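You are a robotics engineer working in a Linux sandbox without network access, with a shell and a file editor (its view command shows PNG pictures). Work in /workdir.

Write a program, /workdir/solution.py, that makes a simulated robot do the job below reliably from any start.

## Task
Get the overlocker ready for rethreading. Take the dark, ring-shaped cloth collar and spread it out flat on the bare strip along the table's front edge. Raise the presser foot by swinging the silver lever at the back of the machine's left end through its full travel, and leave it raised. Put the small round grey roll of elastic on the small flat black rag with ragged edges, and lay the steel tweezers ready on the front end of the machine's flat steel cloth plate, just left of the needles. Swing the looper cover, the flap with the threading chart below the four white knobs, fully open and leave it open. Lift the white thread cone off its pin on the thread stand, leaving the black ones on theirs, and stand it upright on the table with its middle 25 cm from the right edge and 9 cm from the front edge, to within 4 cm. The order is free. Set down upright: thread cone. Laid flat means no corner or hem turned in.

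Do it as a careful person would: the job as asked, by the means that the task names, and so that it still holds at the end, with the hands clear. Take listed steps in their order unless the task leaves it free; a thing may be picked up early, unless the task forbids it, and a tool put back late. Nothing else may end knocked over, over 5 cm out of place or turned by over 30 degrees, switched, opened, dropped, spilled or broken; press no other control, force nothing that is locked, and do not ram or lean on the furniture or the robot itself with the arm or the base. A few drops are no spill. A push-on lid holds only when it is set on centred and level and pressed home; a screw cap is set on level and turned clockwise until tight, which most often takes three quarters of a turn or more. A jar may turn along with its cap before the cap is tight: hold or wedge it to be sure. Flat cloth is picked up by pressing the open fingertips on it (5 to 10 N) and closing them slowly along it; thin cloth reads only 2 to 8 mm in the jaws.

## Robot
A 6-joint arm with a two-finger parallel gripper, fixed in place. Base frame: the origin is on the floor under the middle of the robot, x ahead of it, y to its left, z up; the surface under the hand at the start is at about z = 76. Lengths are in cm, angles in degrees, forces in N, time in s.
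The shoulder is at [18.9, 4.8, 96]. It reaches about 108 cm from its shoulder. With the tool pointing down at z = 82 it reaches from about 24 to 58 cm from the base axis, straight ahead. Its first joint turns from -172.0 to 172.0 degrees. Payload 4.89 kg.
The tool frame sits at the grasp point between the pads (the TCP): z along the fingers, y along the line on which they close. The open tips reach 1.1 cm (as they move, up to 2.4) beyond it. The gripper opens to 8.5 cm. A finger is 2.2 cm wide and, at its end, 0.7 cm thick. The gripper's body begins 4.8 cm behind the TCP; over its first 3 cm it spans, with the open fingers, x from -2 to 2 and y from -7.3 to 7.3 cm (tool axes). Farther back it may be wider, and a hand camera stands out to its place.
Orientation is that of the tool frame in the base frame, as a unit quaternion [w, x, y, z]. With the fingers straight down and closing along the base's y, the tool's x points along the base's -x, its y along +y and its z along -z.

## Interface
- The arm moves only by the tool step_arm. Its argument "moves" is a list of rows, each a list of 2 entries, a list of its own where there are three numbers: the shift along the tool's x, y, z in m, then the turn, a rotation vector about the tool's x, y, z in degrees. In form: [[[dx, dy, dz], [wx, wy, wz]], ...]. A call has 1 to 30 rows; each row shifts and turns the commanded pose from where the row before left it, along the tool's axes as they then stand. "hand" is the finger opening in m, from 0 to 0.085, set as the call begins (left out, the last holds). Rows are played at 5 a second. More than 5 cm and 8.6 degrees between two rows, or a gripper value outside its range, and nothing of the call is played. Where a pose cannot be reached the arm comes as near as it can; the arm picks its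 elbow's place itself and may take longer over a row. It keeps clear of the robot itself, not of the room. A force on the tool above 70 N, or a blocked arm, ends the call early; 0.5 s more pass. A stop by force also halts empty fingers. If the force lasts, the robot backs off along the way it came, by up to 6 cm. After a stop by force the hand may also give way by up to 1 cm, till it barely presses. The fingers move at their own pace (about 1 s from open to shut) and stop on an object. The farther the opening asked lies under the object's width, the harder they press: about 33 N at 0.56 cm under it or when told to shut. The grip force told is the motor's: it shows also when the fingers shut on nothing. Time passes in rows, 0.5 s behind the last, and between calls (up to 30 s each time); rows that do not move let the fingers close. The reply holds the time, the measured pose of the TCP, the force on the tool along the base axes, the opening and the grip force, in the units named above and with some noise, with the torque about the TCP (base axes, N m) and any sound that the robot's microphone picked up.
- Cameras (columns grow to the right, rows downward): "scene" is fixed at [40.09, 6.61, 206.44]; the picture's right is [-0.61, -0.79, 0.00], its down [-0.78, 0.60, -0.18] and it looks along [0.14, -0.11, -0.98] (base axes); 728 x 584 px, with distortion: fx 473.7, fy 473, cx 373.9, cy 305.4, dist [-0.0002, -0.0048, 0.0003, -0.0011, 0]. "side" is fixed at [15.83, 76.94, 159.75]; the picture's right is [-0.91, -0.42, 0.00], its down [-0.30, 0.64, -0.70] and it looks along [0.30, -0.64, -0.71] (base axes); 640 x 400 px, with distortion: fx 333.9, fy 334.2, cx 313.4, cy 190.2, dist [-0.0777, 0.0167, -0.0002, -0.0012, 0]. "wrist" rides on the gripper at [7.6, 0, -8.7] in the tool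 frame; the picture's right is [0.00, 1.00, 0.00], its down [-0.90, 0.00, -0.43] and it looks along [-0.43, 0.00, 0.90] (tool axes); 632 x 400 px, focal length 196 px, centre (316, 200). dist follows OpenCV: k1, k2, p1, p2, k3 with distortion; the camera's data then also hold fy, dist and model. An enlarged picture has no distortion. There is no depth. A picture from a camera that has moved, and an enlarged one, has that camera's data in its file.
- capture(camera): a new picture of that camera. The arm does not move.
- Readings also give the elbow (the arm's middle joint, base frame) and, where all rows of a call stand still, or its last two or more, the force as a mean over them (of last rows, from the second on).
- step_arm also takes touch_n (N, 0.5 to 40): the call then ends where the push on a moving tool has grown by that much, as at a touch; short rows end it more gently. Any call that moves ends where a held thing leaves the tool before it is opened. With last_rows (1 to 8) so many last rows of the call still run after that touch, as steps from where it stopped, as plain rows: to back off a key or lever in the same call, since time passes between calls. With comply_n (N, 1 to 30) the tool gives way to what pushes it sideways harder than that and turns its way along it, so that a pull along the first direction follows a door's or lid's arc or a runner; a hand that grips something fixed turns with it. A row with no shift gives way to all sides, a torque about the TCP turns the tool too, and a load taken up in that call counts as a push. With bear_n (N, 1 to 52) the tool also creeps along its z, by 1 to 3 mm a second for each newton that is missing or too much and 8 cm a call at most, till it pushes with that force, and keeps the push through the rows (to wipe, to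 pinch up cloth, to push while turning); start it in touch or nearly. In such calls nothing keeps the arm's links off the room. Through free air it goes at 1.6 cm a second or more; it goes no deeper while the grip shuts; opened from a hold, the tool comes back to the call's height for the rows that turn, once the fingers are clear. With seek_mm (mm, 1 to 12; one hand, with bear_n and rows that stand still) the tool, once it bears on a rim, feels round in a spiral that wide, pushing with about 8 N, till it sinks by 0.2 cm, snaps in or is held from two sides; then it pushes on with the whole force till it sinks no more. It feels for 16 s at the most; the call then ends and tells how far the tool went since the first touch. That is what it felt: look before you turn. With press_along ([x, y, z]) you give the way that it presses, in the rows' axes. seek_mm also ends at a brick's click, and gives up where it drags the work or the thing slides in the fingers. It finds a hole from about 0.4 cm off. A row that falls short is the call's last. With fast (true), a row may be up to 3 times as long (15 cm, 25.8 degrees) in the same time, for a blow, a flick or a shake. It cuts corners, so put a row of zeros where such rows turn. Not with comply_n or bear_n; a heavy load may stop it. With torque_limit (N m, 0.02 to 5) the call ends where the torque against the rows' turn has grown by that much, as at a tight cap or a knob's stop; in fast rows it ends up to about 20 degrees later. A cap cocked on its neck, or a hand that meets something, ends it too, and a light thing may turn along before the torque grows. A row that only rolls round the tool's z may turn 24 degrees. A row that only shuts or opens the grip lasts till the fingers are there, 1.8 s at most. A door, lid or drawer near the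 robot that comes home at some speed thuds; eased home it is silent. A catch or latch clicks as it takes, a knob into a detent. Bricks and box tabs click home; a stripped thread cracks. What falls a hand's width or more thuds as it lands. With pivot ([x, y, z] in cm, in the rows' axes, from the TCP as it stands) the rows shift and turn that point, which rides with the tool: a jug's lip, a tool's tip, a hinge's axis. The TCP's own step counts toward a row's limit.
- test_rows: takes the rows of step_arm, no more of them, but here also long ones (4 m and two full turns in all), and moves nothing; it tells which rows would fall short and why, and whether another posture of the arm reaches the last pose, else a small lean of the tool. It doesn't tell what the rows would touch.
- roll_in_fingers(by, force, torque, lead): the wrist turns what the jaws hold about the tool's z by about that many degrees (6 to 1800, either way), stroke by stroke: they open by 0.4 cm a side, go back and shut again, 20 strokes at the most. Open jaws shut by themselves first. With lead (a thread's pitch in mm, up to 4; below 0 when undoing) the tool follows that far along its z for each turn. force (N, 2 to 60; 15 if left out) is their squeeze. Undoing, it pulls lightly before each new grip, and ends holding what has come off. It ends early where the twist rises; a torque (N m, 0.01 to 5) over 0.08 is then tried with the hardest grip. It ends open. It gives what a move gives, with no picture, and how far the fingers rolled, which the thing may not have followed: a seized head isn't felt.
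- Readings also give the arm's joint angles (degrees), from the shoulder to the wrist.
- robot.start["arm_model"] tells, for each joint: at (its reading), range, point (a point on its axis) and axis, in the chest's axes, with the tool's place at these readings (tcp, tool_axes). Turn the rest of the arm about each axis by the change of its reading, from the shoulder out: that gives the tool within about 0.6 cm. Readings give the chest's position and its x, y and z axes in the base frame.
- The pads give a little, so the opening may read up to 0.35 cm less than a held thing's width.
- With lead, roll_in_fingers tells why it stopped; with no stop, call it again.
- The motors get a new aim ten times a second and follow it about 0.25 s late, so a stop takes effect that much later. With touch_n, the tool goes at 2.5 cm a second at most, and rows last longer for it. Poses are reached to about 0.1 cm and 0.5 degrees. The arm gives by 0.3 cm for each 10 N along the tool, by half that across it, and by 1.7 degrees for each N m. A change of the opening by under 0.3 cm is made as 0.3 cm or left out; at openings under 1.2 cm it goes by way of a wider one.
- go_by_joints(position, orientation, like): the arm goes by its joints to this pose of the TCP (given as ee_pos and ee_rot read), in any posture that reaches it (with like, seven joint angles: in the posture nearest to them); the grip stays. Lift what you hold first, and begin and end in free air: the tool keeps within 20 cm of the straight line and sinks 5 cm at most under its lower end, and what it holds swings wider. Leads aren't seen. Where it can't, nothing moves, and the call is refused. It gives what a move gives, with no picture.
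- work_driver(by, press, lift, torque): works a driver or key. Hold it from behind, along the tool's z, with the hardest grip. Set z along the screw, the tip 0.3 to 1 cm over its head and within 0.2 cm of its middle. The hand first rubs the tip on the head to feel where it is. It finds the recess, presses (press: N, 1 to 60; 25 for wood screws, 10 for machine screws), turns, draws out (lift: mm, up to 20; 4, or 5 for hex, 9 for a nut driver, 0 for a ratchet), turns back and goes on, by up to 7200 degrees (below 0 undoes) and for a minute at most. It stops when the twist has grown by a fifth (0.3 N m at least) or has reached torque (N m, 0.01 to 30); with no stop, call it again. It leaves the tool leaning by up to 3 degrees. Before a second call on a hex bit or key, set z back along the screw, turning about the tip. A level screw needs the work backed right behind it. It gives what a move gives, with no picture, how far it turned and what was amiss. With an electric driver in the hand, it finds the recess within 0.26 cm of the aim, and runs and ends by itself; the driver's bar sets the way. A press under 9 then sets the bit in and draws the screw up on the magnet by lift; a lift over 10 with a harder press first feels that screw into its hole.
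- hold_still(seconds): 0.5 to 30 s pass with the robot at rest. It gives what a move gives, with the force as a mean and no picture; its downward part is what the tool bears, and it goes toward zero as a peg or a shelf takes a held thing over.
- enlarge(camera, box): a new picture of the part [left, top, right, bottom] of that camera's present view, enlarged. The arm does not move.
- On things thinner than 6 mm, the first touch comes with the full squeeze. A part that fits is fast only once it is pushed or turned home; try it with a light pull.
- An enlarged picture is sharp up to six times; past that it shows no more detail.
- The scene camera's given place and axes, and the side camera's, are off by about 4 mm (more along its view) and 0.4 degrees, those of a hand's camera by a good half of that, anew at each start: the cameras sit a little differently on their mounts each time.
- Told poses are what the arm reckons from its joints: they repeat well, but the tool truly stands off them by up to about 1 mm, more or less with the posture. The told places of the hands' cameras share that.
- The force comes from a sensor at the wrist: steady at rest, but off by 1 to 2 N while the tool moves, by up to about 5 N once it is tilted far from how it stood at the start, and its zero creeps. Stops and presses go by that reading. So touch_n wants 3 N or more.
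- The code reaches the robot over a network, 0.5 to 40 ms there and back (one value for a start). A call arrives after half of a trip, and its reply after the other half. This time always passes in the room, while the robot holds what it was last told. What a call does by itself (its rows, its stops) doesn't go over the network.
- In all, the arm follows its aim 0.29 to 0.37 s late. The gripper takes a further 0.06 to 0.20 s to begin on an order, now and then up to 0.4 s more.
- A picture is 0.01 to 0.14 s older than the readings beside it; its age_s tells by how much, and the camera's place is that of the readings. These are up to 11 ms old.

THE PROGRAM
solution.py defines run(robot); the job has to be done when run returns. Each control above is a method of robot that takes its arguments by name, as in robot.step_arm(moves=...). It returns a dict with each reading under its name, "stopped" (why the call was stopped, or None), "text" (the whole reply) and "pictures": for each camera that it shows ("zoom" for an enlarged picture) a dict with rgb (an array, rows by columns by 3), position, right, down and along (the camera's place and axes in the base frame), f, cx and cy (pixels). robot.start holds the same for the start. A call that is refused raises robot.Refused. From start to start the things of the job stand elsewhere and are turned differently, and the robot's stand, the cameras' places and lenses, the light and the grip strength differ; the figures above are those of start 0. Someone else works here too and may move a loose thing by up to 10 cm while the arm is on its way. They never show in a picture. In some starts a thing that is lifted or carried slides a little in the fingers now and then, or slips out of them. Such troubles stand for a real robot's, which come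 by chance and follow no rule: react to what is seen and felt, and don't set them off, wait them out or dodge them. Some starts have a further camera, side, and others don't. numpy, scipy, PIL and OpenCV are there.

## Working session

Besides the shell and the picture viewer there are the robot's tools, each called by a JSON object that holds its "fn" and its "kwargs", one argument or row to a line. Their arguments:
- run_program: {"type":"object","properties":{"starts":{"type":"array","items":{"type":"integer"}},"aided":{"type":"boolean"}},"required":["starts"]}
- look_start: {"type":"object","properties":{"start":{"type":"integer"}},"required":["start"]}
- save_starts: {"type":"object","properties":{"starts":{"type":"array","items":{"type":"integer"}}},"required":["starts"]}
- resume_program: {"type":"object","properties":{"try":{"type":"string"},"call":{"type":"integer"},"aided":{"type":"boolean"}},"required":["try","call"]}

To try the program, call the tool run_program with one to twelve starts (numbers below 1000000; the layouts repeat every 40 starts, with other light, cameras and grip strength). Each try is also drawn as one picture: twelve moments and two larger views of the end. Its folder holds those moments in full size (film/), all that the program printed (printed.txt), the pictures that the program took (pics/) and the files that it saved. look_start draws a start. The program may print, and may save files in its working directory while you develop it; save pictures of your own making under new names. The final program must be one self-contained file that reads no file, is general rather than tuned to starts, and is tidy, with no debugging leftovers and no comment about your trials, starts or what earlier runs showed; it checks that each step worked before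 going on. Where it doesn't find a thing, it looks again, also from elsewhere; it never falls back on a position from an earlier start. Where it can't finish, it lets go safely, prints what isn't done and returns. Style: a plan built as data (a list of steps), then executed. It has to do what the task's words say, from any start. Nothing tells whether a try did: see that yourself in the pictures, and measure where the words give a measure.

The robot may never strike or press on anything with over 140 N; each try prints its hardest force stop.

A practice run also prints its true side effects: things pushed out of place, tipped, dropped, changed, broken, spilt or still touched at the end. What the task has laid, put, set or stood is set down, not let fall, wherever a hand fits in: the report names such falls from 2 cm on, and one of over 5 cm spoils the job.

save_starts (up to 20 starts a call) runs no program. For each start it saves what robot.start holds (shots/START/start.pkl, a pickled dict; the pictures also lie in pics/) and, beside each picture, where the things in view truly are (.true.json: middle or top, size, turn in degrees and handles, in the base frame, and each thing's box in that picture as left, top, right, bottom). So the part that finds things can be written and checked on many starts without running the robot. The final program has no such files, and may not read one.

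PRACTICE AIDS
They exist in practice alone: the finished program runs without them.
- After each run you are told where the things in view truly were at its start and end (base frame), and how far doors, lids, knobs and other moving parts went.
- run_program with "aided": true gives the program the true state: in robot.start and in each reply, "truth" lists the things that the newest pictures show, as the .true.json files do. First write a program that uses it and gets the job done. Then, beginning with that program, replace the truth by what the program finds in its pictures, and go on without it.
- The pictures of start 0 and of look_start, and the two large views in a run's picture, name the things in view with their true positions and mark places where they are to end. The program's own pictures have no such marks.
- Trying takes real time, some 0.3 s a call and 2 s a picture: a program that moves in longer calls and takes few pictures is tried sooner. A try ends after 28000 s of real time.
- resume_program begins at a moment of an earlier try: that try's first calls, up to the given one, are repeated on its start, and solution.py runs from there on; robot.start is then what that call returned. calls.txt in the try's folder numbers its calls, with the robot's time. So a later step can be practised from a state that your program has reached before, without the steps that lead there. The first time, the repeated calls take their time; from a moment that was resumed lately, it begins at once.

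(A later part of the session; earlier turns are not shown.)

{"fn": "run_program", "kwargs": {
  "starts": [43,44,83,84]
}}

```text
start 43: the program ran to its end; ended at 471 s after 262 calls; force stops 0; side effects: none; picture: runs/036_start43/film.png
truly, at the start (base frame, cm): collar middle [53.2, 36.4, 80.2], its own corners [[50.3, 37.1, 76.1], [54.1, 30.9, 77.1], [59.0, 35.5, 82.6], [54.0, 43.3, 76.3]], 67% lying open; sewing table front top [38.5, 11.7, 76.0], turned -45.0 degrees; foot lifter lever middle [69.5, 47.9, 95.0], turned to -0.0 degrees (shut 0.0, open 40.0); elastic roll middle [59.7, -2.7, 76.6], turned -62.0 degrees; rag middle [83.1, 2.1, 76.2], its own corners [[75.5, 6.8, 76.1], [84.3, -6.0, 76.2], [92.5, 0.8, 76.1], [81.0, 10.1, 76.1]], 100% lying open; tweezers middle [61.1, 7.3, 76.4], turned 120.0 degrees; cloth plate top [58.7, 34.6, 82.5], turned -45.0 degrees; looper cover middle [70.8, 23.6, 84.5], turned to -0.0 degrees (shut 0.0, open 80.0); part-used thread cone middle [103.0, 7.6, 98.4], turned 15.0 degrees; lamp head middle [61.8, 30.4, 108.6], turned to 0.0 degrees (shut -50.0, open 50.0); foot pressure screw middle [68.4, 38.8, 100.6], turned to 0.0 degrees (shut -180.0, open 180.0); lamp neck middle [76.3, 29.4, 105.2], turned to 0.0 degrees (shut -25.0, open 70.0); left needle tension knob middle [67.6, 25.4, 93.7], turned to 0.0 degrees (shut -120.0, open 120.0); right needle tension knob middle [69.9, 23.1, 93.7], turned to 0.0 degrees (shut -120.0, open 120.0); oil plug middle [76.3, 33.2, 99.6], turned -45.0 degrees; needle bar middle [64.1, 33.6, 87.6], slid to 0.0 (shut 0.0, open 2.0)
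truly, at the end (base frame, cm): collar middle [17.6, 35.3, 76.3], its own corners [[10.8, 32.1, 76.3], [21.5, 28.3, 76.1], [24.1, 39.3, 76.1], [8.8, 41.1, 76.1]], 100% lying open; sewing table front top [38.5, 11.7, 76.0], turned -45.0 degrees; foot lifter lever middle [70.1, 47.3, 92.6], turned to 40.0 degrees (shut 0.0, open 40.0); elastic roll middle [83.3, 2.1, 76.7], turned -62.0 degrees; rag middle [83.1, 2.1, 76.1], its own corners [[75.5, 6.8, 76.1], [84.3, -6.1, 76.2], [92.4, 0.8, 76.1], [81.0, 10.1, 76.1]], 100% lying open; tweezers middle [58.4, 35.3, 82.9], turned 101.0 degrees; cloth plate top [58.7, 34.6, 82.5], turned -45.0 degrees; looper cover middle [65.9, 18.7, 79.2], turned to 80.0 degrees (shut 0.0, open 80.0); part-used thread cone middle [60.4, -17.2, 82.4], turned 28.0 degrees; threading wire middle [72.6, 14.1, 76.2], turned -47.0 degrees; threading wire middle [70.4, 15.7, 76.2], turned -57.0 degrees; lower looper tension knob middle [74.4, 18.6, 93.7], turned to 0.0 degrees (shut -120.0, open 120.0)
truly, parts that move: foot lifter lever turns from 0 (shut) to 40 (open) degrees: -0 at the start, -0 to 40 on the way, 40 at the end; looper cover turns from 0 (shut) to 80 (open) degrees: -0 at the start, -0 to 80 on the way, 80 at the end; lamp head turns from -50 (shut) to 50 (open) degrees: 0 at the start, 0 to 0 on the way, 0 at the end; foot pressure screw turns from -180 (shut) to 180 (open) degrees: 0 at the start, 0 to 0 on the way, 0 at the end; lamp neck turns from -25 (shut) to 70 (open) degrees: 0 at the start, 0 to 0 on the way, 0 at the end; left needle tension knob turns from -120 (shut) to 120 (open) degrees: 0 at the start, 0 to 0 on the way, 0 at the end; right needle tension knob turns from -120 (shut) to 120 (open) degrees: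 0 at the start, 0 to 0 on the way, 0 at the end; needle bar slides from 0 (shut) to 20 (open) mm: 0 at the start, 0 to 0 on the way, 0 at the end
spread the collar flat on the front strip: Trouble('the fingers closed to 0.00 cm, which is not the thing')
spread the collar flat on the front strip: Trouble('the fingers closed to 0.00 cm, which is not the thing')
All done.

start 44: the program ran to its end; ended at 668 s after 384 calls; force stops 9, the hardest at 70 N; side effects: tension was changed; lamp head was changed; tweezers was dropped, not set down; tweezers was let fall 5 cm into its place; picture: runs/036_start44/film.png
truly, at the start (base frame, cm): collar middle [31.9, 57.6, 80.2], its own corners [[29.0, 58.3, 76.1], [32.9, 52.1, 77.1], [37.8, 56.8, 82.6], [32.8, 64.5, 76.3]], 67% lying open; sewing table front top [17.3, 32.9, 76.0], turned -45.0 degrees; foot lifter lever middle [48.2, 69.1, 95.0], turned to -0.0 degrees (shut 0.0, open 40.0); elastic roll middle [47.3, 29.6, 76.6], turned -126.0 degrees; rag middle [61.9, 23.3, 76.2], its own corners [[54.3, 28.0, 76.1], [63.1, 15.2, 76.2], [71.3, 22.0, 76.1], [59.8, 31.4, 76.1]], 100% lying open; tweezers middle [39.1, 22.3, 76.4], turned 28.0 degrees; cloth plate top [37.5, 55.9, 82.5], turned -45.0 degrees; looper cover middle [49.5, 44.8, 84.5], turned to -0.0 degrees (shut 0.0, open 80.0); part-used thread cone middle [81.7, 28.9, 98.4], turned 15.0 degrees; machine thread middle [63.1, 36.9, 106.5]; machine thread middle [63.6, 41.4, 106.5]; needle magnet middle [61.4, 38.1, 98.8], turned -25.0 degrees; lower looper tension knob middle [53.2, 39.8, 93.7], turned to 0.0 degrees (shut -120.0, open 120.0); upper looper tension knob middle [51.0, 42.1, 93.7], turned to 0.0 degrees (shut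 -120.0, open 120.0); machine thread middle [62.0, 48.3, 107.5]; lamp neck middle [55.0, 50.6, 105.2], turned to 0.0 degrees (shut -25.0, open 70.0)
truly, at the end (base frame, cm): collar middle [-3.8, 60.6, 76.3], its own corners [[-10.6, 61.9, 76.1], [-4.8, 52.0, 76.1], [3.2, 59.9, 76.1], [-7.9, 70.5, 76.1]], 100% lying open; sewing table front top [17.3, 32.9, 76.0], turned -45.0 degrees; foot lifter lever middle [48.9, 68.5, 92.6], turned to 40.0 degrees (shut 0.0, open 40.0); elastic roll middle [62.0, 23.8, 76.7], turned -126.0 degrees; rag middle [62.1, 23.0, 76.1], its own corners [[54.5, 27.7, 76.1], [63.3, 14.8, 76.1], [71.5, 21.7, 76.1], [60.0, 31.0, 76.1]], 100% lying open; tweezers middle [35.5, 46.5, 77.0], turned 3.0 degrees; cloth plate top [37.5, 55.9, 82.5], turned -45.0 degrees; looper cover middle [44.6, 39.9, 79.2], turned to 80.0 degrees (shut 0.0, open 80.0); part-used thread cone middle [38.9, 4.2, 82.4], turned 64.0 degrees; lower looper tension knob middle [53.2, 39.8, 93.7], turned to 0.0 degrees (shut -120.0, open 120.0); plus key middle [60.4, 35.8, 84.0], slid to -0.0 (shut 0.0, open 0.2); auto key middle [60.4, 35.8, 81.5], slid to -0.0 (shut 0.0, open 0.2); upper looper tension knob middle [51.0, 42.1, 93.7], turned to 0.0 degrees (shut -120.0, open 120.0); taped pin magnet middle [46.9, 39.1, 76.8], turned -51.0 degrees
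truly, parts that move: foot lifter lever turns from 0 (shut) to 40 (open) degrees: -0 at the start, -0 to 40 on the way, 40 at the end; looper cover turns from 0 (shut) to 80 (open) degrees: -0 at the start, -0 to 80 on the way, 80 at the end; lower looper tension knob turns from -120 (shut) to 120 (open) degrees: 0 at the start, 0 to 0 on the way, 0 at the end; upper looper tension knob turns from -120 (shut) to 120 (open) degrees: 0 at the start, 0 to 0 on the way, 0 at the end; lamp neck turns from -25 (shut) to 70 (open) degrees: 0 at the start, -25 to 0 on the way, -25 at the end; lamp head turns from -50 (shut) to 50 (open) degrees: 0 at the start, 0 to 50 on the way, 50 at the end; left needle tension knob turns from -120 (shut) to 120 (open) degrees: 0 at the start, -37.6 to 120 on the way, 117.8 at the end; right needle tension knob turns from -120 (shut) to 120 (open) degrees: 0 at the start, 0 to 0 on the way, 0 at the end
spread the collar flat on the front strip: Trouble('the fingers closed to 0.00 cm, which is not the thing')
lay the tweezers on the cloth plate: Trouble('stopped in row 16: the held thing left the tool; the commanded pose is now the measured one')
lay the tweezers on the cloth plate: Trouble('stopped in row 7: the held thing left the tool; the commanded pose is now the measured one')
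lay the tweezers on the cloth plate: Trouble('stopped in row 5: the force on the tool passed its limit at 70 N (the readings are from after the stop); the commanded pose is now the measured one')
lay the tweezers on the cloth plate: Trouble('stopped in row 5: the force on the tool passed its limit at 70 N (the readings are from after the stop); the commanded pose is now the measured one')
lay the tweezers on the cloth plate: Trouble('stopped in row 5: the force on the tool passed its limit at 70 N (the readings are from after the stop); the commanded pose is now the measured one')
lay the tweezers on the cloth plate: Trouble('stopped in row 4: the force on the tool passed its limit at 70 N (the readings are from after the stop); the commanded pose is now the measured one')
lay the tweezers on the cloth plate: Trouble('stopped in row 8: the arm was blocked (forearm on something outside); the commanded pose is now the measured one')
lay the tweezers on the cloth plate: Trouble('stopped in row 4: the force on the tool passed its limit at 70 N (the readings are from after the stop); the commanded pose is now the measured one')
lay the tweezers on the cloth plate: Trouble('stopped in row 4: the force on the tool passed its limit at 70 N (the readings are from after the stop); the commanded pose is now the measured one')
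lay the tweezers on the cloth plate: Trouble('stopped in row 4: the force on the tool passed its limit at 70 N (the readings are from after the stop); the commanded pose is now the measured one')
lay the tweezers on the cloth plate: Trouble('stopped in row 5: the force on the tool passed its limit at 70 N (the readings are from after the stop); the commanded pose is now the measured one')
lay the tweezers on the cloth plate: Trouble('stopped in row 4: the force on the tool passed its limit at 70 N (the readings are from after the stop); the commanded pose is now the measured one')
Not done: lay the tweezers on the cloth plate

start 83: the program ran to its end; ended at 529 s after 286 calls; force stops 0; side effects: none; picture: runs/036_start83/film.png
truly, at the start (base frame, cm): collar middle [53.1, 36.4, 80.2], its own corners [[50.2, 37.2, 76.1], [54.1, 30.9, 77.1], [59.0, 35.6, 82.6], [54.0, 43.4, 76.3]], 67% lying open; sewing table front top [38.5, 11.7, 76.0], turned -45.0 degrees; foot lifter lever middle [69.4, 48.0, 95.0], turned to -0.0 degrees (shut 0.0, open 40.0); elastic roll middle [59.7, -2.7, 76.6], turned -62.0 degrees; rag middle [83.1, 2.1, 76.2], its own corners [[75.5, 6.8, 76.1], [84.3, -6.0, 76.2], [92.5, 0.8, 76.1], [81.0, 10.2, 76.1]], 100% lying open; tweezers middle [61.1, 7.3, 76.4], turned 121.0 degrees; cloth plate top [58.7, 34.7, 82.5], turned -45.0 degrees; looper cover middle [70.7, 23.6, 84.5], turned to -0.0 degrees (shut 0.0, open 80.0); part-used thread cone middle [103.0, 7.7, 98.4], turned 15.0 degrees; lamp head middle [61.8, 30.4, 108.6], turned to 0.0 degrees (shut -50.0, open 50.0); left needle tension knob middle [67.6, 25.4, 93.7], turned to 0.0 degrees (shut -120.0, open 120.0); right needle tension knob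 middle [69.9, 23.1, 93.7], turned to 0.0 degrees (shut -120.0, open 120.0); upper looper tension knob middle [72.2, 20.9, 93.7], turned to 0.0 degrees (shut -120.0, open 120.0); lower looper tension knob middle [74.4, 18.6, 93.7], turned to 0.0 degrees (shut -120.0, open 120.0); lamp neck middle [76.2, 29.4, 105.2], turned to 0.0 degrees (shut -25.0, open 70.0); machine thread middle [84.3, 15.8, 106.5]
truly, at the end (base frame, cm): collar middle [17.7, 35.2, 76.3], its own corners [[24.1, 39.0, 76.4], [13.1, 42.0, 76.1], [11.7, 30.7, 76.1], [27.1, 30.2, 76.1]], 100% lying open; sewing table front top [38.5, 11.7, 76.0], turned -45.0 degrees; foot lifter lever middle [70.1, 47.3, 92.6], turned to 40.0 degrees (shut 0.0, open 40.0); elastic roll middle [82.9, 2.5, 76.7], turned -62.0 degrees; rag middle [83.3, 1.5, 76.1], its own corners [[75.7, 6.2, 76.1], [84.5, -6.7, 76.2], [92.7, 0.1, 76.1], [81.2, 9.5, 76.1]], 100% lying open; tweezers middle [58.4, 35.3, 82.9], turned 101.0 degrees; cloth plate top [58.7, 34.7, 82.5], turned -45.0 degrees; looper cover middle [65.8, 18.7, 79.2], turned to 80.0 degrees (shut 0.0, open 80.0); part-used thread cone middle [60.9, -17.5, 82.4], turned 28.0 degrees; lower looper tension knob middle [74.4, 18.6, 93.7], turned to 0.0 degrees (shut -120.0, open 120.0); plus key middle [81.6, 14.6, 84.0], slid to -0.0 (shut 0.0, open 0.2); taped pin magnet middle [68.1, 17.9, 76.8], turned -51.0 degrees; upper looper tension knob middle [72.2, 20.9, 93.7], turned to 0.0 degrees (shut -120.0, open 120.0)
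truly, parts that move: foot lifter lever turns from 0 (shut) to 40 (open) degrees: -0 at the start, -0 to 40 on the way, 40 at the end; looper cover turns from 0 (shut) to 80 (open) degrees: -0 at the start, -0 to 80 on the way, 80 at the end; lamp head turns from -50 (shut) to 50 (open) degrees: 0 at the start, 0 to 0 on the way, 0 at the end; left needle tension knob turns from -120 (shut) to 120 (open) degrees: 0 at the start, 0 to 0 on the way, 0 at the end; right needle tension knob turns from -120 (shut) to 120 (open) degrees: 0 at the start, 0 to 0 on the way, 0 at the end; upper looper tension knob turns from -120 (shut) to 120 (open) degrees: 0 at the start, 0 to 0 on the way, 0 at the end; lower looper tension knob turns from -120 (shut) to 120 (open) degrees: 0 at the start, 0 to 0 on the way, 0 at the end; lamp neck turns from -25 (shut) to 70 (open) degrees: 0 at the start, 0 to 0 on the way, 0 at the end
spread the collar flat on the front strip: Trouble('the fingers closed to 0.00 cm, which is not the thing')
All done.

start 84: the program ran to its end; ended at 20 s after 18 calls; force stops 0; side effects: none; picture: runs/036_start84/film.png
truly, at the start (base frame, cm): collar middle [31.9, 57.6, 80.2], its own corners [[29.0, 58.3, 76.1], [32.9, 52.1, 77.1], [37.8, 56.8, 82.6], [32.8, 64.5, 76.3]], 67% lying open; sewing table front top [17.3, 32.9, 76.0], turned -45.0 degrees; foot lifter lever middle [48.2, 69.1, 95.0], turned to -0.0 degrees (shut 0.0, open 40.0); elastic roll middle [47.3, 29.6, 76.6], turned -126.0 degrees; rag middle [61.9, 23.3, 76.2], its own corners [[54.3, 28.0, 76.1], [63.1, 15.2, 76.2], [71.3, 22.0, 76.1], [59.8, 31.4, 76.1]], 100% lying open; tweezers middle [39.1, 22.3, 76.4], turned 28.0 degrees; cloth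 plate top [37.5, 55.9, 82.5], turned -45.0 degrees; looper cover middle [49.5, 44.8, 84.5], turned to -0.0 degrees (shut 0.0, open 80.0); part-used thread cone middle [81.7, 28.9, 98.4], turned 15.0 degrees; lamp head middle [40.6, 51.6, 108.6], turned to 0.0 degrees (shut -50.0, open 50.0); foot pressure screw middle [47.2, 60.0, 100.6], turned to 0.0 degrees (shut -180.0, open 180.0); left needle tension knob middle [46.4, 46.6, 93.7], turned to 0.0 degrees (shut -120.0, open 120.0); right needle tension knob middle [48.7, 44.3, 93.7], turned to 0.0 degrees (shut -120.0, open 120.0); lamp neck middle [55.0, 50.6, 105.2], turned to 0.0 degrees (shut -25.0, open 70.0); needle bar middle [42.9, 54.8, 87.6], slid to 0.0 (shut 0.0, open 2.0); upper looper tension knob middle [51.0, 42.1, 93.7], turned to 0.0 degrees (shut -120.0, open 120.0)
truly, at the end (base frame, cm): collar middle [31.9, 57.6, 80.2], its own corners [[29.0, 58.3, 76.1], [32.9, 52.1, 77.1], [37.8, 56.8, 82.6], [32.8, 64.5, 76.3]], 67% lying open; sewing table front top [17.3, 32.9, 76.0], turned -45.0 degrees; foot lifter lever middle [48.2, 69.1, 95.0], turned to -0.0 degrees (shut 0.0, open 40.0); elastic roll middle [47.3, 29.6, 76.6], turned -126.0 degrees; rag middle [61.9, 23.3, 76.2], its own corners [[54.3, 28.0, 76.1], [63.1, 15.2, 76.2], [71.3, 22.0, 76.1], [59.8, 31.4, 76.1]], 100% lying open; tweezers middle [39.1, 22.3, 76.4], turned 28.0 degrees; cloth plate top [37.5, 55.9, 82.5], turned -45.0 degrees; looper cover middle [49.5, 44.8, 84.5], turned to -0.0 degrees (shut 0.0, open 80.0); part-used thread cone middle [81.7, 28.9, 98.4], turned 15.0 degrees; lamp head middle [40.6, 51.6, 108.6], turned to 0.0 degrees (shut -50.0, open 50.0); left needle tension knob middle [46.4, 46.6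, 93.7], turned to 0.0 degrees (shut -120.0, open 120.0); right needle tension knob middle [48.7, 44.3, 93.7], turned to 0.0 degrees (shut -120.0, open 120.0); needle bar middle [42.9, 54.8, 87.6], slid to 0.0 (shut 0.0, open 2.0); upper looper tension knob middle [51.0, 42.1, 93.7], turned to 0.0 degrees (shut -120.0, open 120.0); foot pressure screw middle [47.2, 60.0, 100.6], turned to 0.0 degrees (shut -180.0, open 180.0); lower looper tension knob middle [53.2, 39.8, 93.7], turned to 0.0 degrees (shut -120.0, open 120.0)
truly, parts that move: foot lifter lever turns from 0 (shut) to 40 (open) degrees: -0 at the start, -0 to -0 on the way, -0 at the end; looper cover turns from 0 (shut) to 80 (open) degrees: -0 at the start, -0 to -0 on the way, -0 at the end; lamp head turns from -50 (shut) to 50 (open) degrees: 0 at the start, 0 to 0 on the way, 0 at the end; foot pressure screw turns from -180 (shut) to 180 (open) degrees: 0 at the start, 0 to 0 on the way, 0 at the end; left needle tension knob turns from -120 (shut) to 120 (open) degrees: 0 at the start, 0 to 0 on the way, 0 at the end; right needle tension knob turns from -120 (shut) to 120 (open) degrees: 0 at the start, 0 to 0 on the way, 0 at the end; lamp neck turns from -25 (shut) to 70 (open) degrees: 0 at the start, 0 to 0 on the way, 0 at the end; needle bar slides from 0 (shut) to 20 (open) mm: 0 at the start, 0 to 0 on the way, 0 at the end
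find the table and the machine: Trouble('a pose was out of reach')
backing off: Trouble('a pose was out of reach')
find the table and the machine: Trouble('a pose was out of reach')
backing off: Trouble('a pose was out of reach')
find the table and the machine: Trouble('a pose was out of reach')
backing off: Trouble('a pose was out of reach')
Not done: put the roll of elastic on the rag; spread the collar flat on the front strip; lay the tweezers on the cloth plate; raise the presser foot; open the looper cover; stand the white cone on the table
```

```bash
cd /workdir; ls runs | tail -8; cat runs/036_start84/log.txt | cut -c1-260 | head -60; cat runs/036_start84/printed.txt
```

```text
034_start56
034_start57
034_start74
035_start0
036_start43
036_start44
036_start83
036_start84
STEP find the table and the machine
    find_table #0 (np.float64(45.15), np.float64(20.549999999991446), np.float64(-48.75000000000462))
      play 1 8.5  [20.03 70.37 43.18] F [0.1, 0.0, 0.1] op 8.53 t 1.4 
      play 9 None  [16.86 79.93 14.01] F [0.7, 0.6, 0.4] op 8.53 t 3.8 
    camera_offset #0 [ 0.25  0.14 -0.13]
      play 11 None  [23.57 61.81 24.66] F [-1.1, -0.1, -0.2] op 8.53 t 5.9 
      play 2 None  [23.58 61.81 24.65] F [-0.9, 0.0, -0.2] op 8.53 t 7.0 
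      play 3 8.5  [23.58 61.81 24.66] F [-0.6, 0.0, -0.1] op 8.53 t 8.2 
      play 10 None {'touch_n': 15} [23.58 61.81 24.65] F [-1.0, -0.1, -0.1] op 8.53 t 9.1 
      play 29 None  [23.58 61.81 24.66] F [-0.9, 0.0, -0.1] op 8.53 t 9.9 
STEP find the table and the machine
    find_table #0 (np.float64(45.15), np.float64(20.549999999991446), np.float64(-48.75000000000462))
      play 1 8.5  [23.58 61.81 24.66] F [-0.8, -0.2, -0.2] op 8.53 t 11.2 
      play 2 None  [23.58 61.81 24.66] F [-0.7, 0.1, -0.3] op 8.53 t 12.2 
      play 3 8.5  [23.58 61.81 24.66] F [-1.0, 0.4, 0.0] op 8.53 t 13.5 
      play 10 None {'touch_n': 15} [23.58 61.81 24.65] F [-0.9, 0.1, -0.2] op 8.53 t 14.3 
      play 29 None  [23.58 61.81 24.65] F [-0.8, 0.1, -0.4] op 8.53 t 15.2 
STEP find the table and the machine
    find_table #0 (np.float64(45.15), np.float64(20.549999999991446), np.float64(-48.75000000000462))
      play 1 8.5  [23.58 61.81 24.66] F [-0.6, 0.2, -0.2] op 8.53 t 16.5 
      play 2 None  [23.58 61.81 24.65] F [-0.9, 0.2, -0.3] op 8.53 t 17.5 
      play 3 8.5  [23.58 61.81 24.65] F [-0.7, -0.1, -0.1] op 8.53 t 18.8 
      play 10 None {'touch_n': 15} [23.58 61.81 24.66] F [-0.7, 0.1, -0.1] op 8.53 t 19.6 
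      play 29 None  [23.58 61.81 24.65] F [-0.8, -0.2, -0.3] op 8.53 t 20.5 
find the table and the machine: Trouble('a pose was out of reach')
backing off: Trouble('a pose was out of reach')
find the table and the machine: Trouble('a pose was out of reach')
backing off: Trouble('a pose was out of reach')
find the table and the machine: Trouble('a pose was out of reach')
backing off: Trouble('a pose was out of reach')
Not done: put the roll of elastic on the rag; spread the collar flat on the front strip; lay the tweezers on the cloth plate; raise the presser foot; open the looper cover; stand the white cone on the table
```

```bash
cd /workdir; cat dev/src/10_head.py dev/src/30_hand.py
```

```text
"""Gets an overlocker ready for rethreading.

Lengths are in cm and angles in degrees. The work frame stands on the table top under the middle of the
machine's row of knobs: x points into the table, y to the left and z up.
"""
from collections import namedtuple

import cv2
import numpy as np
from scipy import ndimage, optimize
from scipy.spatial.transform import Rotation

TABLE_HEIGHT, TABLE_WIDTH = 76.0, 122.0
UP = np.array([0.0, 0.0, 1.0])

# The gripper and its camera, in the tool frame.
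CAMERA_PLACE = np.array([7.6, 0.0, -8.7])
CAMERA_AXES = np.array([[0.0, 1.0, 0.0], [-0.9015, 0.0, -0.4327], [-0.4327, 0.0, 0.9015]])
FULL_OPENING, WRIST_LENGTH = 8.5, 24.0
CRUISE_HEIGHT = 20.0

# The arm's first axis in the base frame, and how far from it the downward hand works.
ARM_AXIS, NEAREST, FARTHEST = np.array([6.0, 0.0, 0.0]), 29.0, 80.0

# The build of the machine, in the work frame.
KNOB_HEIGHT, KNOB_PITCH = 17.65, 3.2
PLATE_HEIGHT, PLATE_FRONT, PLATE_MIDDLE = 6.5, -2.2, np.array([2.3, 18.0, 6.5])
LEVER_PIVOT, LEVER_TRAVEL = np.array([19.4, 15.7, 19.0]), 40.0
COVER_HINGE, COVER_TRAVEL = np.array([2.7, -2.1, 1.7]), 80.0

# The sizes of the loose things.
ROLL_RADIUS, ROLL_HEIGHT = 2.0, 1.2
TWEEZERS_LENGTH, TWEEZERS_HEIGHT = 13.7, 0.8
CONE_RADIUS, CONE_GRIP, PIN_HEIGHT = 2.05, 8.0, 14.7

# The flat collar: its area without and with the hole, and its outlines. The first point of the hem is its one sharp
# corner; x points to the narrow end of the ring and y to its bowed side.
COLLAR_AREA, COLLAR_SPREAD = 137.0, 173.0
COLLAR_HEM = np.array([[-10.0, -4.1], [-2.7, -4.8], [3.0, -5.8], [5.0, -5.2], [6.4, -3.2], [6.8, 1.7], [6.0, 5.2],
                       [4.5, 6.7], [1.5, 7.3], [-1.5, 6.6], [-7.9, 3.7], [-9.7, 0.0]])
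COLLAR_HOLE = np.array([[-4.4, -1.6], [2.3, -2.8], [3.5, -2.0], [4.1, 0.8], [3.5, 2.3], [1.3, 2.7], [-3.3, 1.5],
                        [-4.4, 0.0]])

# Places on the table, from its front right corner.
CONE_GOAL, COLLAR_GOAL, STRIP_DEPTH = np.array([9.0, 25.0, 0.0]), np.array([13.5, 93.0, 0.0]), 27.0


class Trouble(Exception):
    """An attempt at a step went wrong."""


# ---------------------------------------------------------------------------------------------- geometry

def vec(*values):
    return np.array(values, float)


def unit(v):
    return np.asarray(v, float) / np.linalg.norm(v)


def heading(azimuth):
    """The level unit vector (or vectors) of an azimuth."""
    a = np.radians(azimuth)
    return np.stack([np.cos(a), np.sin(a), np.zeros_like(a)], -1)


def azimuth_of(v):
    return float(np.degrees(np.arctan2(v[1], v[0])))


def turn_about(axis, angle):
    return Rotation.from_rotvec(unit(axis) * np.radians(angle)).as_matrix()


def tool_axes(z, x):
    z = unit(z)
    x = unit(x - z * (x @ z))
    return np.c_[x, np.cross(z, x), z]


def lean(azimuth, tilt):
    """The fingers tilted from straight down toward an azimuth, closing level, with the camera behind them."""
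    ahead, t = heading(azimuth), np.radians(tilt)
    return tool_axes(ahead * np.sin(t) - UP * np.cos(t), -ahead * np.cos(t) - UP * np.sin(t))


def upright(closing):
    """The fingers straight down, closing along a level direction, with the least turn of the wrist."""
    return lean((azimuth_of(closing) + 180) % 180 - 90, 0)


def tip_reach(opening):
    """How far the fingertips stand beyond the grasp point."""
    return float(np.interp(opening, [0, 2, 3.5, 5, 7, 8.5], [2.4, 2.38, 2.3, 2.1, 1.65, 1.1]))


def grid(centre, half_x, half_y, step, z):
    """Points of a level rectangle, indexed by x and then by y."""
    x, y = np.meshgrid(np.arange(-half_x, half_x + step / 2, step), np.arange(-half_y, half_y + step / 2, step),
                       indexing="ij")
    return np.dstack([x + centre[0], y + centre[1], np.full(x.shape, float(z))])


def disc(diameter):
    return cv2.getStructuringElement(cv2.MORPH_ELLIPSE, (int(diameter) | 1,) * 2)


def smoothed(loop, width):
    return ndimage.gaussian_filter1d(loop, width, axis=0, mode="wrap")


def resampled(loop, step):
    """A closed line through some points, as points an even step apart."""
    loop = np.vstack([loop, loop[:1]])
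    run = np.append(0, np.cumsum(np.linalg.norm(np.diff(loop, axis=0), axis=1)))
    return np.column_stack([np.interp(np.arange(0, run[-1], step), run, values) for values in loop.T])


def outward_normals(loop, width):
    tangents = np.roll(smoothed(loop, width), -1, 0) - np.roll(smoothed(loop, width), 1, 0)
    normals = np.cross(tangents, UP) / (np.linalg.norm(tangents, axis=1, keepdims=True) + 1e-9)
    return normals * np.sign(np.sum(normals * (loop - loop.mean(0))))


def peak(score):
    return np.unravel_index(np.nanargmax(score), score.shape)


def polish(score, start, steps):
    """The arguments near a start for which a score is highest, and that score."""
    simplex = np.asarray(start, float) + np.vstack([np.zeros(len(steps)), np.diag(steps)])
    best = optimize.minimize(lambda v: -score(v), simplex[0], method="Nelder-Mead",
                             options=dict(initial_simplex=simplex, xatol=0.01, fatol=1e-4))
    return best.x, -best.fun


class Frame:
    """A level frame, given in the robot's base frame."""

    def __init__(self, origin, azimuth=0.0):
        self.origin, self.azimuth, self.axes = np.asarray(origin, float), azimuth, turn_about(UP, azimuth)

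    def from_base(self, point):
        return (np.asarray(point, float) - self.origin) @ self.axes

    def to_base(self, point):
        return self.axes @ point + self.origin

    def child(self, origin, azimuth):
        return Frame(self.to_base(origin), self.azimuth + azimuth)


DOWN = lean(0, 0)


# ---------------------------------------------------------------------------------------------- the hand

class Hand:
    """Moves the gripper through poses (place, axes) of a frame and takes pictures with its camera."""
    STILL = [[0, 0, 0], [0, 0, 0]]

    def __init__(self, robot):
        self.robot, self.reading = robot, robot.start
        self.frame = Frame(TABLE_HEIGHT * UP)
        self.camera_offset = np.zeros(3)
        self.loaded = False
        self.way_out = []

    @property
    def place(self):
        return self.frame.from_base(self.reading["ee_pos"])

    @property
    def axes(self):
        w, x, y, z = self.reading["ee_rot"]
        return self.frame.axes.T @ Rotation.from_quat([x, y, z, w]).as_matrix()

    @property
    def opening(self):
        return self.reading["opening"]

    def reach_to(self, point):
        """The level distance of a point from the arm's first axis."""
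        return np.linalg.norm((point - self.frame.from_base(ARM_AXIS))[..., :2], axis=-1)

    def outward(self, point):
        """The level direction from the arm's first axis to a point."""
        return unit((point - self.frame.from_base(ARM_AXIS)) * [1, 1, 0])

    def clear_of_body(self, point):
        """A point, moved outward as far as the downward hand must stay from the robot.

        To the left and high up that is farther, as the elbow then leans back toward the robot's body.
        """
        left = np.interp(azimuth_of(self.frame.to_base(point) - ARM_AXIS), [35, 50], [0, 1])
        nearest = NEAREST + left * np.interp(point[2], [7, 12, 20, 28], [0, 3.5, 8, 11.5])
        return point + max(0, nearest - self.reach_to(point)) * self.outward(point)

    def round_body(self, way):
        """A way whose long legs are bent outward where they would pass too near to the robot."""
        bent = []
        for (place, axes), (goal, goal_axes) in zip([(self.place, self.axes), *way], way):
            spin = Rotation.from_matrix(axes.T @ goal_axes).as_rotvec()
            for share in np.linspace(0, 1, int(np.linalg.norm(goal - place) / 4.5) + 1)[1:-1]:
                point = place + share * (goal - place)
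                if np.linalg.norm(self.clear_of_body(point) - point) > 0.7:
                    bent.append((self.clear_of_body(point), axes @ Rotation.from_rotvec(share * spin).as_matrix()))
            bent.append((goal, goal_axes))
        return bent

    def rows(self, way, step, turn=8.4):
        place, axes, rows = self.place, self.axes, []
        for goal, goal_axes in way:
            spin = Rotation.from_matrix(axes.T @ goal_axes).as_rotvec()
            count = int(np.ceil(max(np.linalg.norm(goal - place) / step, np.degrees(np.linalg.norm(spin)) / turn)))
            for _ in range(count):
                rows.append([(axes.T @ (goal - place) / count / 100).tolist(), np.degrees(spin / count).tolist()])
                axes = axes @ Rotation.from_rotvec(spin / count).as_matrix()
            place = goal
        return rows or [self.STILL]

    def can_reach(self, *way):
        return "would fall short" not in self.robot.test_rows(moves=self.rows(way, 15, 25)[:30])["text"]

    def play(self, rows, opening=None, **options):
        """Plays rows; returns whether they ended at a touch."""
        if opening is not None:
            options["hand"] = opening / 100
        for first in range(0, len(rows), 30):
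            self.reading = self.robot.step_arm(moves=rows[first:first + 30], **options)
            reason = self.reading["stopped"]
            if reason and "touch_n" in options and "as was asked" in reason:
                return True
            if reason:
                self.loaded &= "left the tool" not in reason
                raise Trouble(reason)
        return False

    def move(self, *way, step=4.9, opening=None):
        """Goes through free air."""
        self.play(self.rows(self.round_body(way), step), opening)
        if np.linalg.norm(self.place - way[-1][0]) > 1.5:
            raise Trouble("a pose was out of reach")

    def feel(self, *way, force=4.0, step=0.5):
        """Goes slowly until the push has grown by a force; returns whether it did."""
        return self.play(self.rows(way, step), touch_n=force)

    def shift(self, *offsets, step=2.0):
        self.move(*[(self.place + offset, self.axes) for offset in offsets], step=step)

    def lower(self, depth, force=4.0, step=0.3):
        return self.feel((self.place - depth * UP, self.axes), force=force, step=step)

    def bearing(self, press):
        """The options of a call that bears straight down with a force."""
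        return {"bear_n": press, "press_along": (-UP @ self.axes).tolist()} if press else {}

    def wait(self, rows=2, opening=None, press=None):
        """Stands still, for the fingers to move; with press, bearing down with that force."""
        self.play([self.STILL] * rows, opening, **self.bearing(press))

    def grip(self, thinnest, thickest, opening=0.0, press=None):
        self.wait(4, opening, press)
        if not thinnest < self.opening < thickest:
            raise Trouble(f"the fingers closed to {self.opening:.2f} cm, which is not the thing")
        self.loaded = True

    def release(self, opening, press=None):
        self.loaded = False
        self.wait(3, opening, press)

    def travel(self, *way, opening=None):
        """Goes to the first pose over the top of everything that is on the front of the table, then on."""
        if np.linalg.norm((way[0][0] - self.place)[:2]) > 12:
            ends = [(self.place, self.axes), way[0]]
            way = [(self.clear_of_body(np.maximum(p, [-np.inf, -np.inf, CRUISE_HEIGHT])), a) for p, a in ends] + [*way]
        self.move(*way, opening=opening)

    def enter(self, *way, opening=None):
        """Goes in close to the machine by a way that withdraw takes back."""
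        self.way_out = list(way[::-1])
        self.travel(*way, opening=opening)

    def withdraw(self):
        way, self.way_out = self.way_out, []
        if way:
            self.move(*way)

    def let_go(self):
        """Sets down whatever is still held, opens a little and backs off to free air."""
        self.wait()
        if self.loaded and self.opening > 0.1:
            self.lower(self.place[2] - 1.5, step=1.0)
        self.release(min(FULL_OPENING, self.opening + 2.5))
        back = self.place + 2 * UP - 7 * self.axes[:, 2]
        out = self.clear_of_body(back) - back
        self.feel((self.place + out + 2 * UP, self.axes), (back + out, self.axes), force=15, step=1.0)
        self.withdraw()
        self.travel((vec(-17, np.clip(self.place[1], -25, 50), CRUISE_HEIGHT + 4), DOWN))

    def zoom(self, target, half, lowest=0.07):
        """An enlarged wrist picture of what lies within half (1.6 times that sideways) of a target."""
        x, y, depth = CAMERA_AXES @ ((target - self.place) @ self.axes - CAMERA_PLACE)
        u, v, size = 316 + 196 * x / depth, 200 + 196 * y / depth, 196 * half / depth
        box = np.clip([u - 1.58 * size, v - size, u + 1.58 * size, v + size], 0, [632, 400, 632, 400])
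        picture = self.robot.enlarge(camera="wrist", box=[int(b) for b in box])["pictures"]["zoom"]
        return View(picture, self.frame, self.camera_offset, lowest)

    @staticmethod
    def viewpoint(target, distance, azimuth, elevation):
        """The pose from which the camera sees a target clear of the fingers."""
        axes = lean(azimuth, 80 - elevation)
        sight = heading(azimuth) * np.cos(np.radians(elevation)) - UP * np.sin(np.radians(elevation))
        return target - distance * sight - axes @ CAMERA_PLACE, axes

    def look(self, target, half, distance, azimuth=0, elevation=80):
        self.travel(self.viewpoint(target, distance, azimuth, elevation))
        return self.zoom(target, half)

    def look_down(self, target, half):
        """Looks at a part of the table from above, keeping off the machine and within reach."""
        place, axes = self.viewpoint(target, 2.7 * half, 0, 80)
        place[0] = min(place[0], -11 if place[1] > -18 else -5)
        place = self.clear_of_body(place)
        while self.reach_to(place) > FARTHEST:
            place[1] += np.sign(self.frame.from_base(ARM_AXIS)[1] - place[1])
        eye = place + axes @ CAMERA_PLACE
        axes = lean(0, max(0, np.degrees(np.arctan2(target[0] - eye[0], eye[2])) - 10))
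        self.travel((eye - axes @ CAMERA_PLACE, axes))
        return self.zoom(target, half)
```

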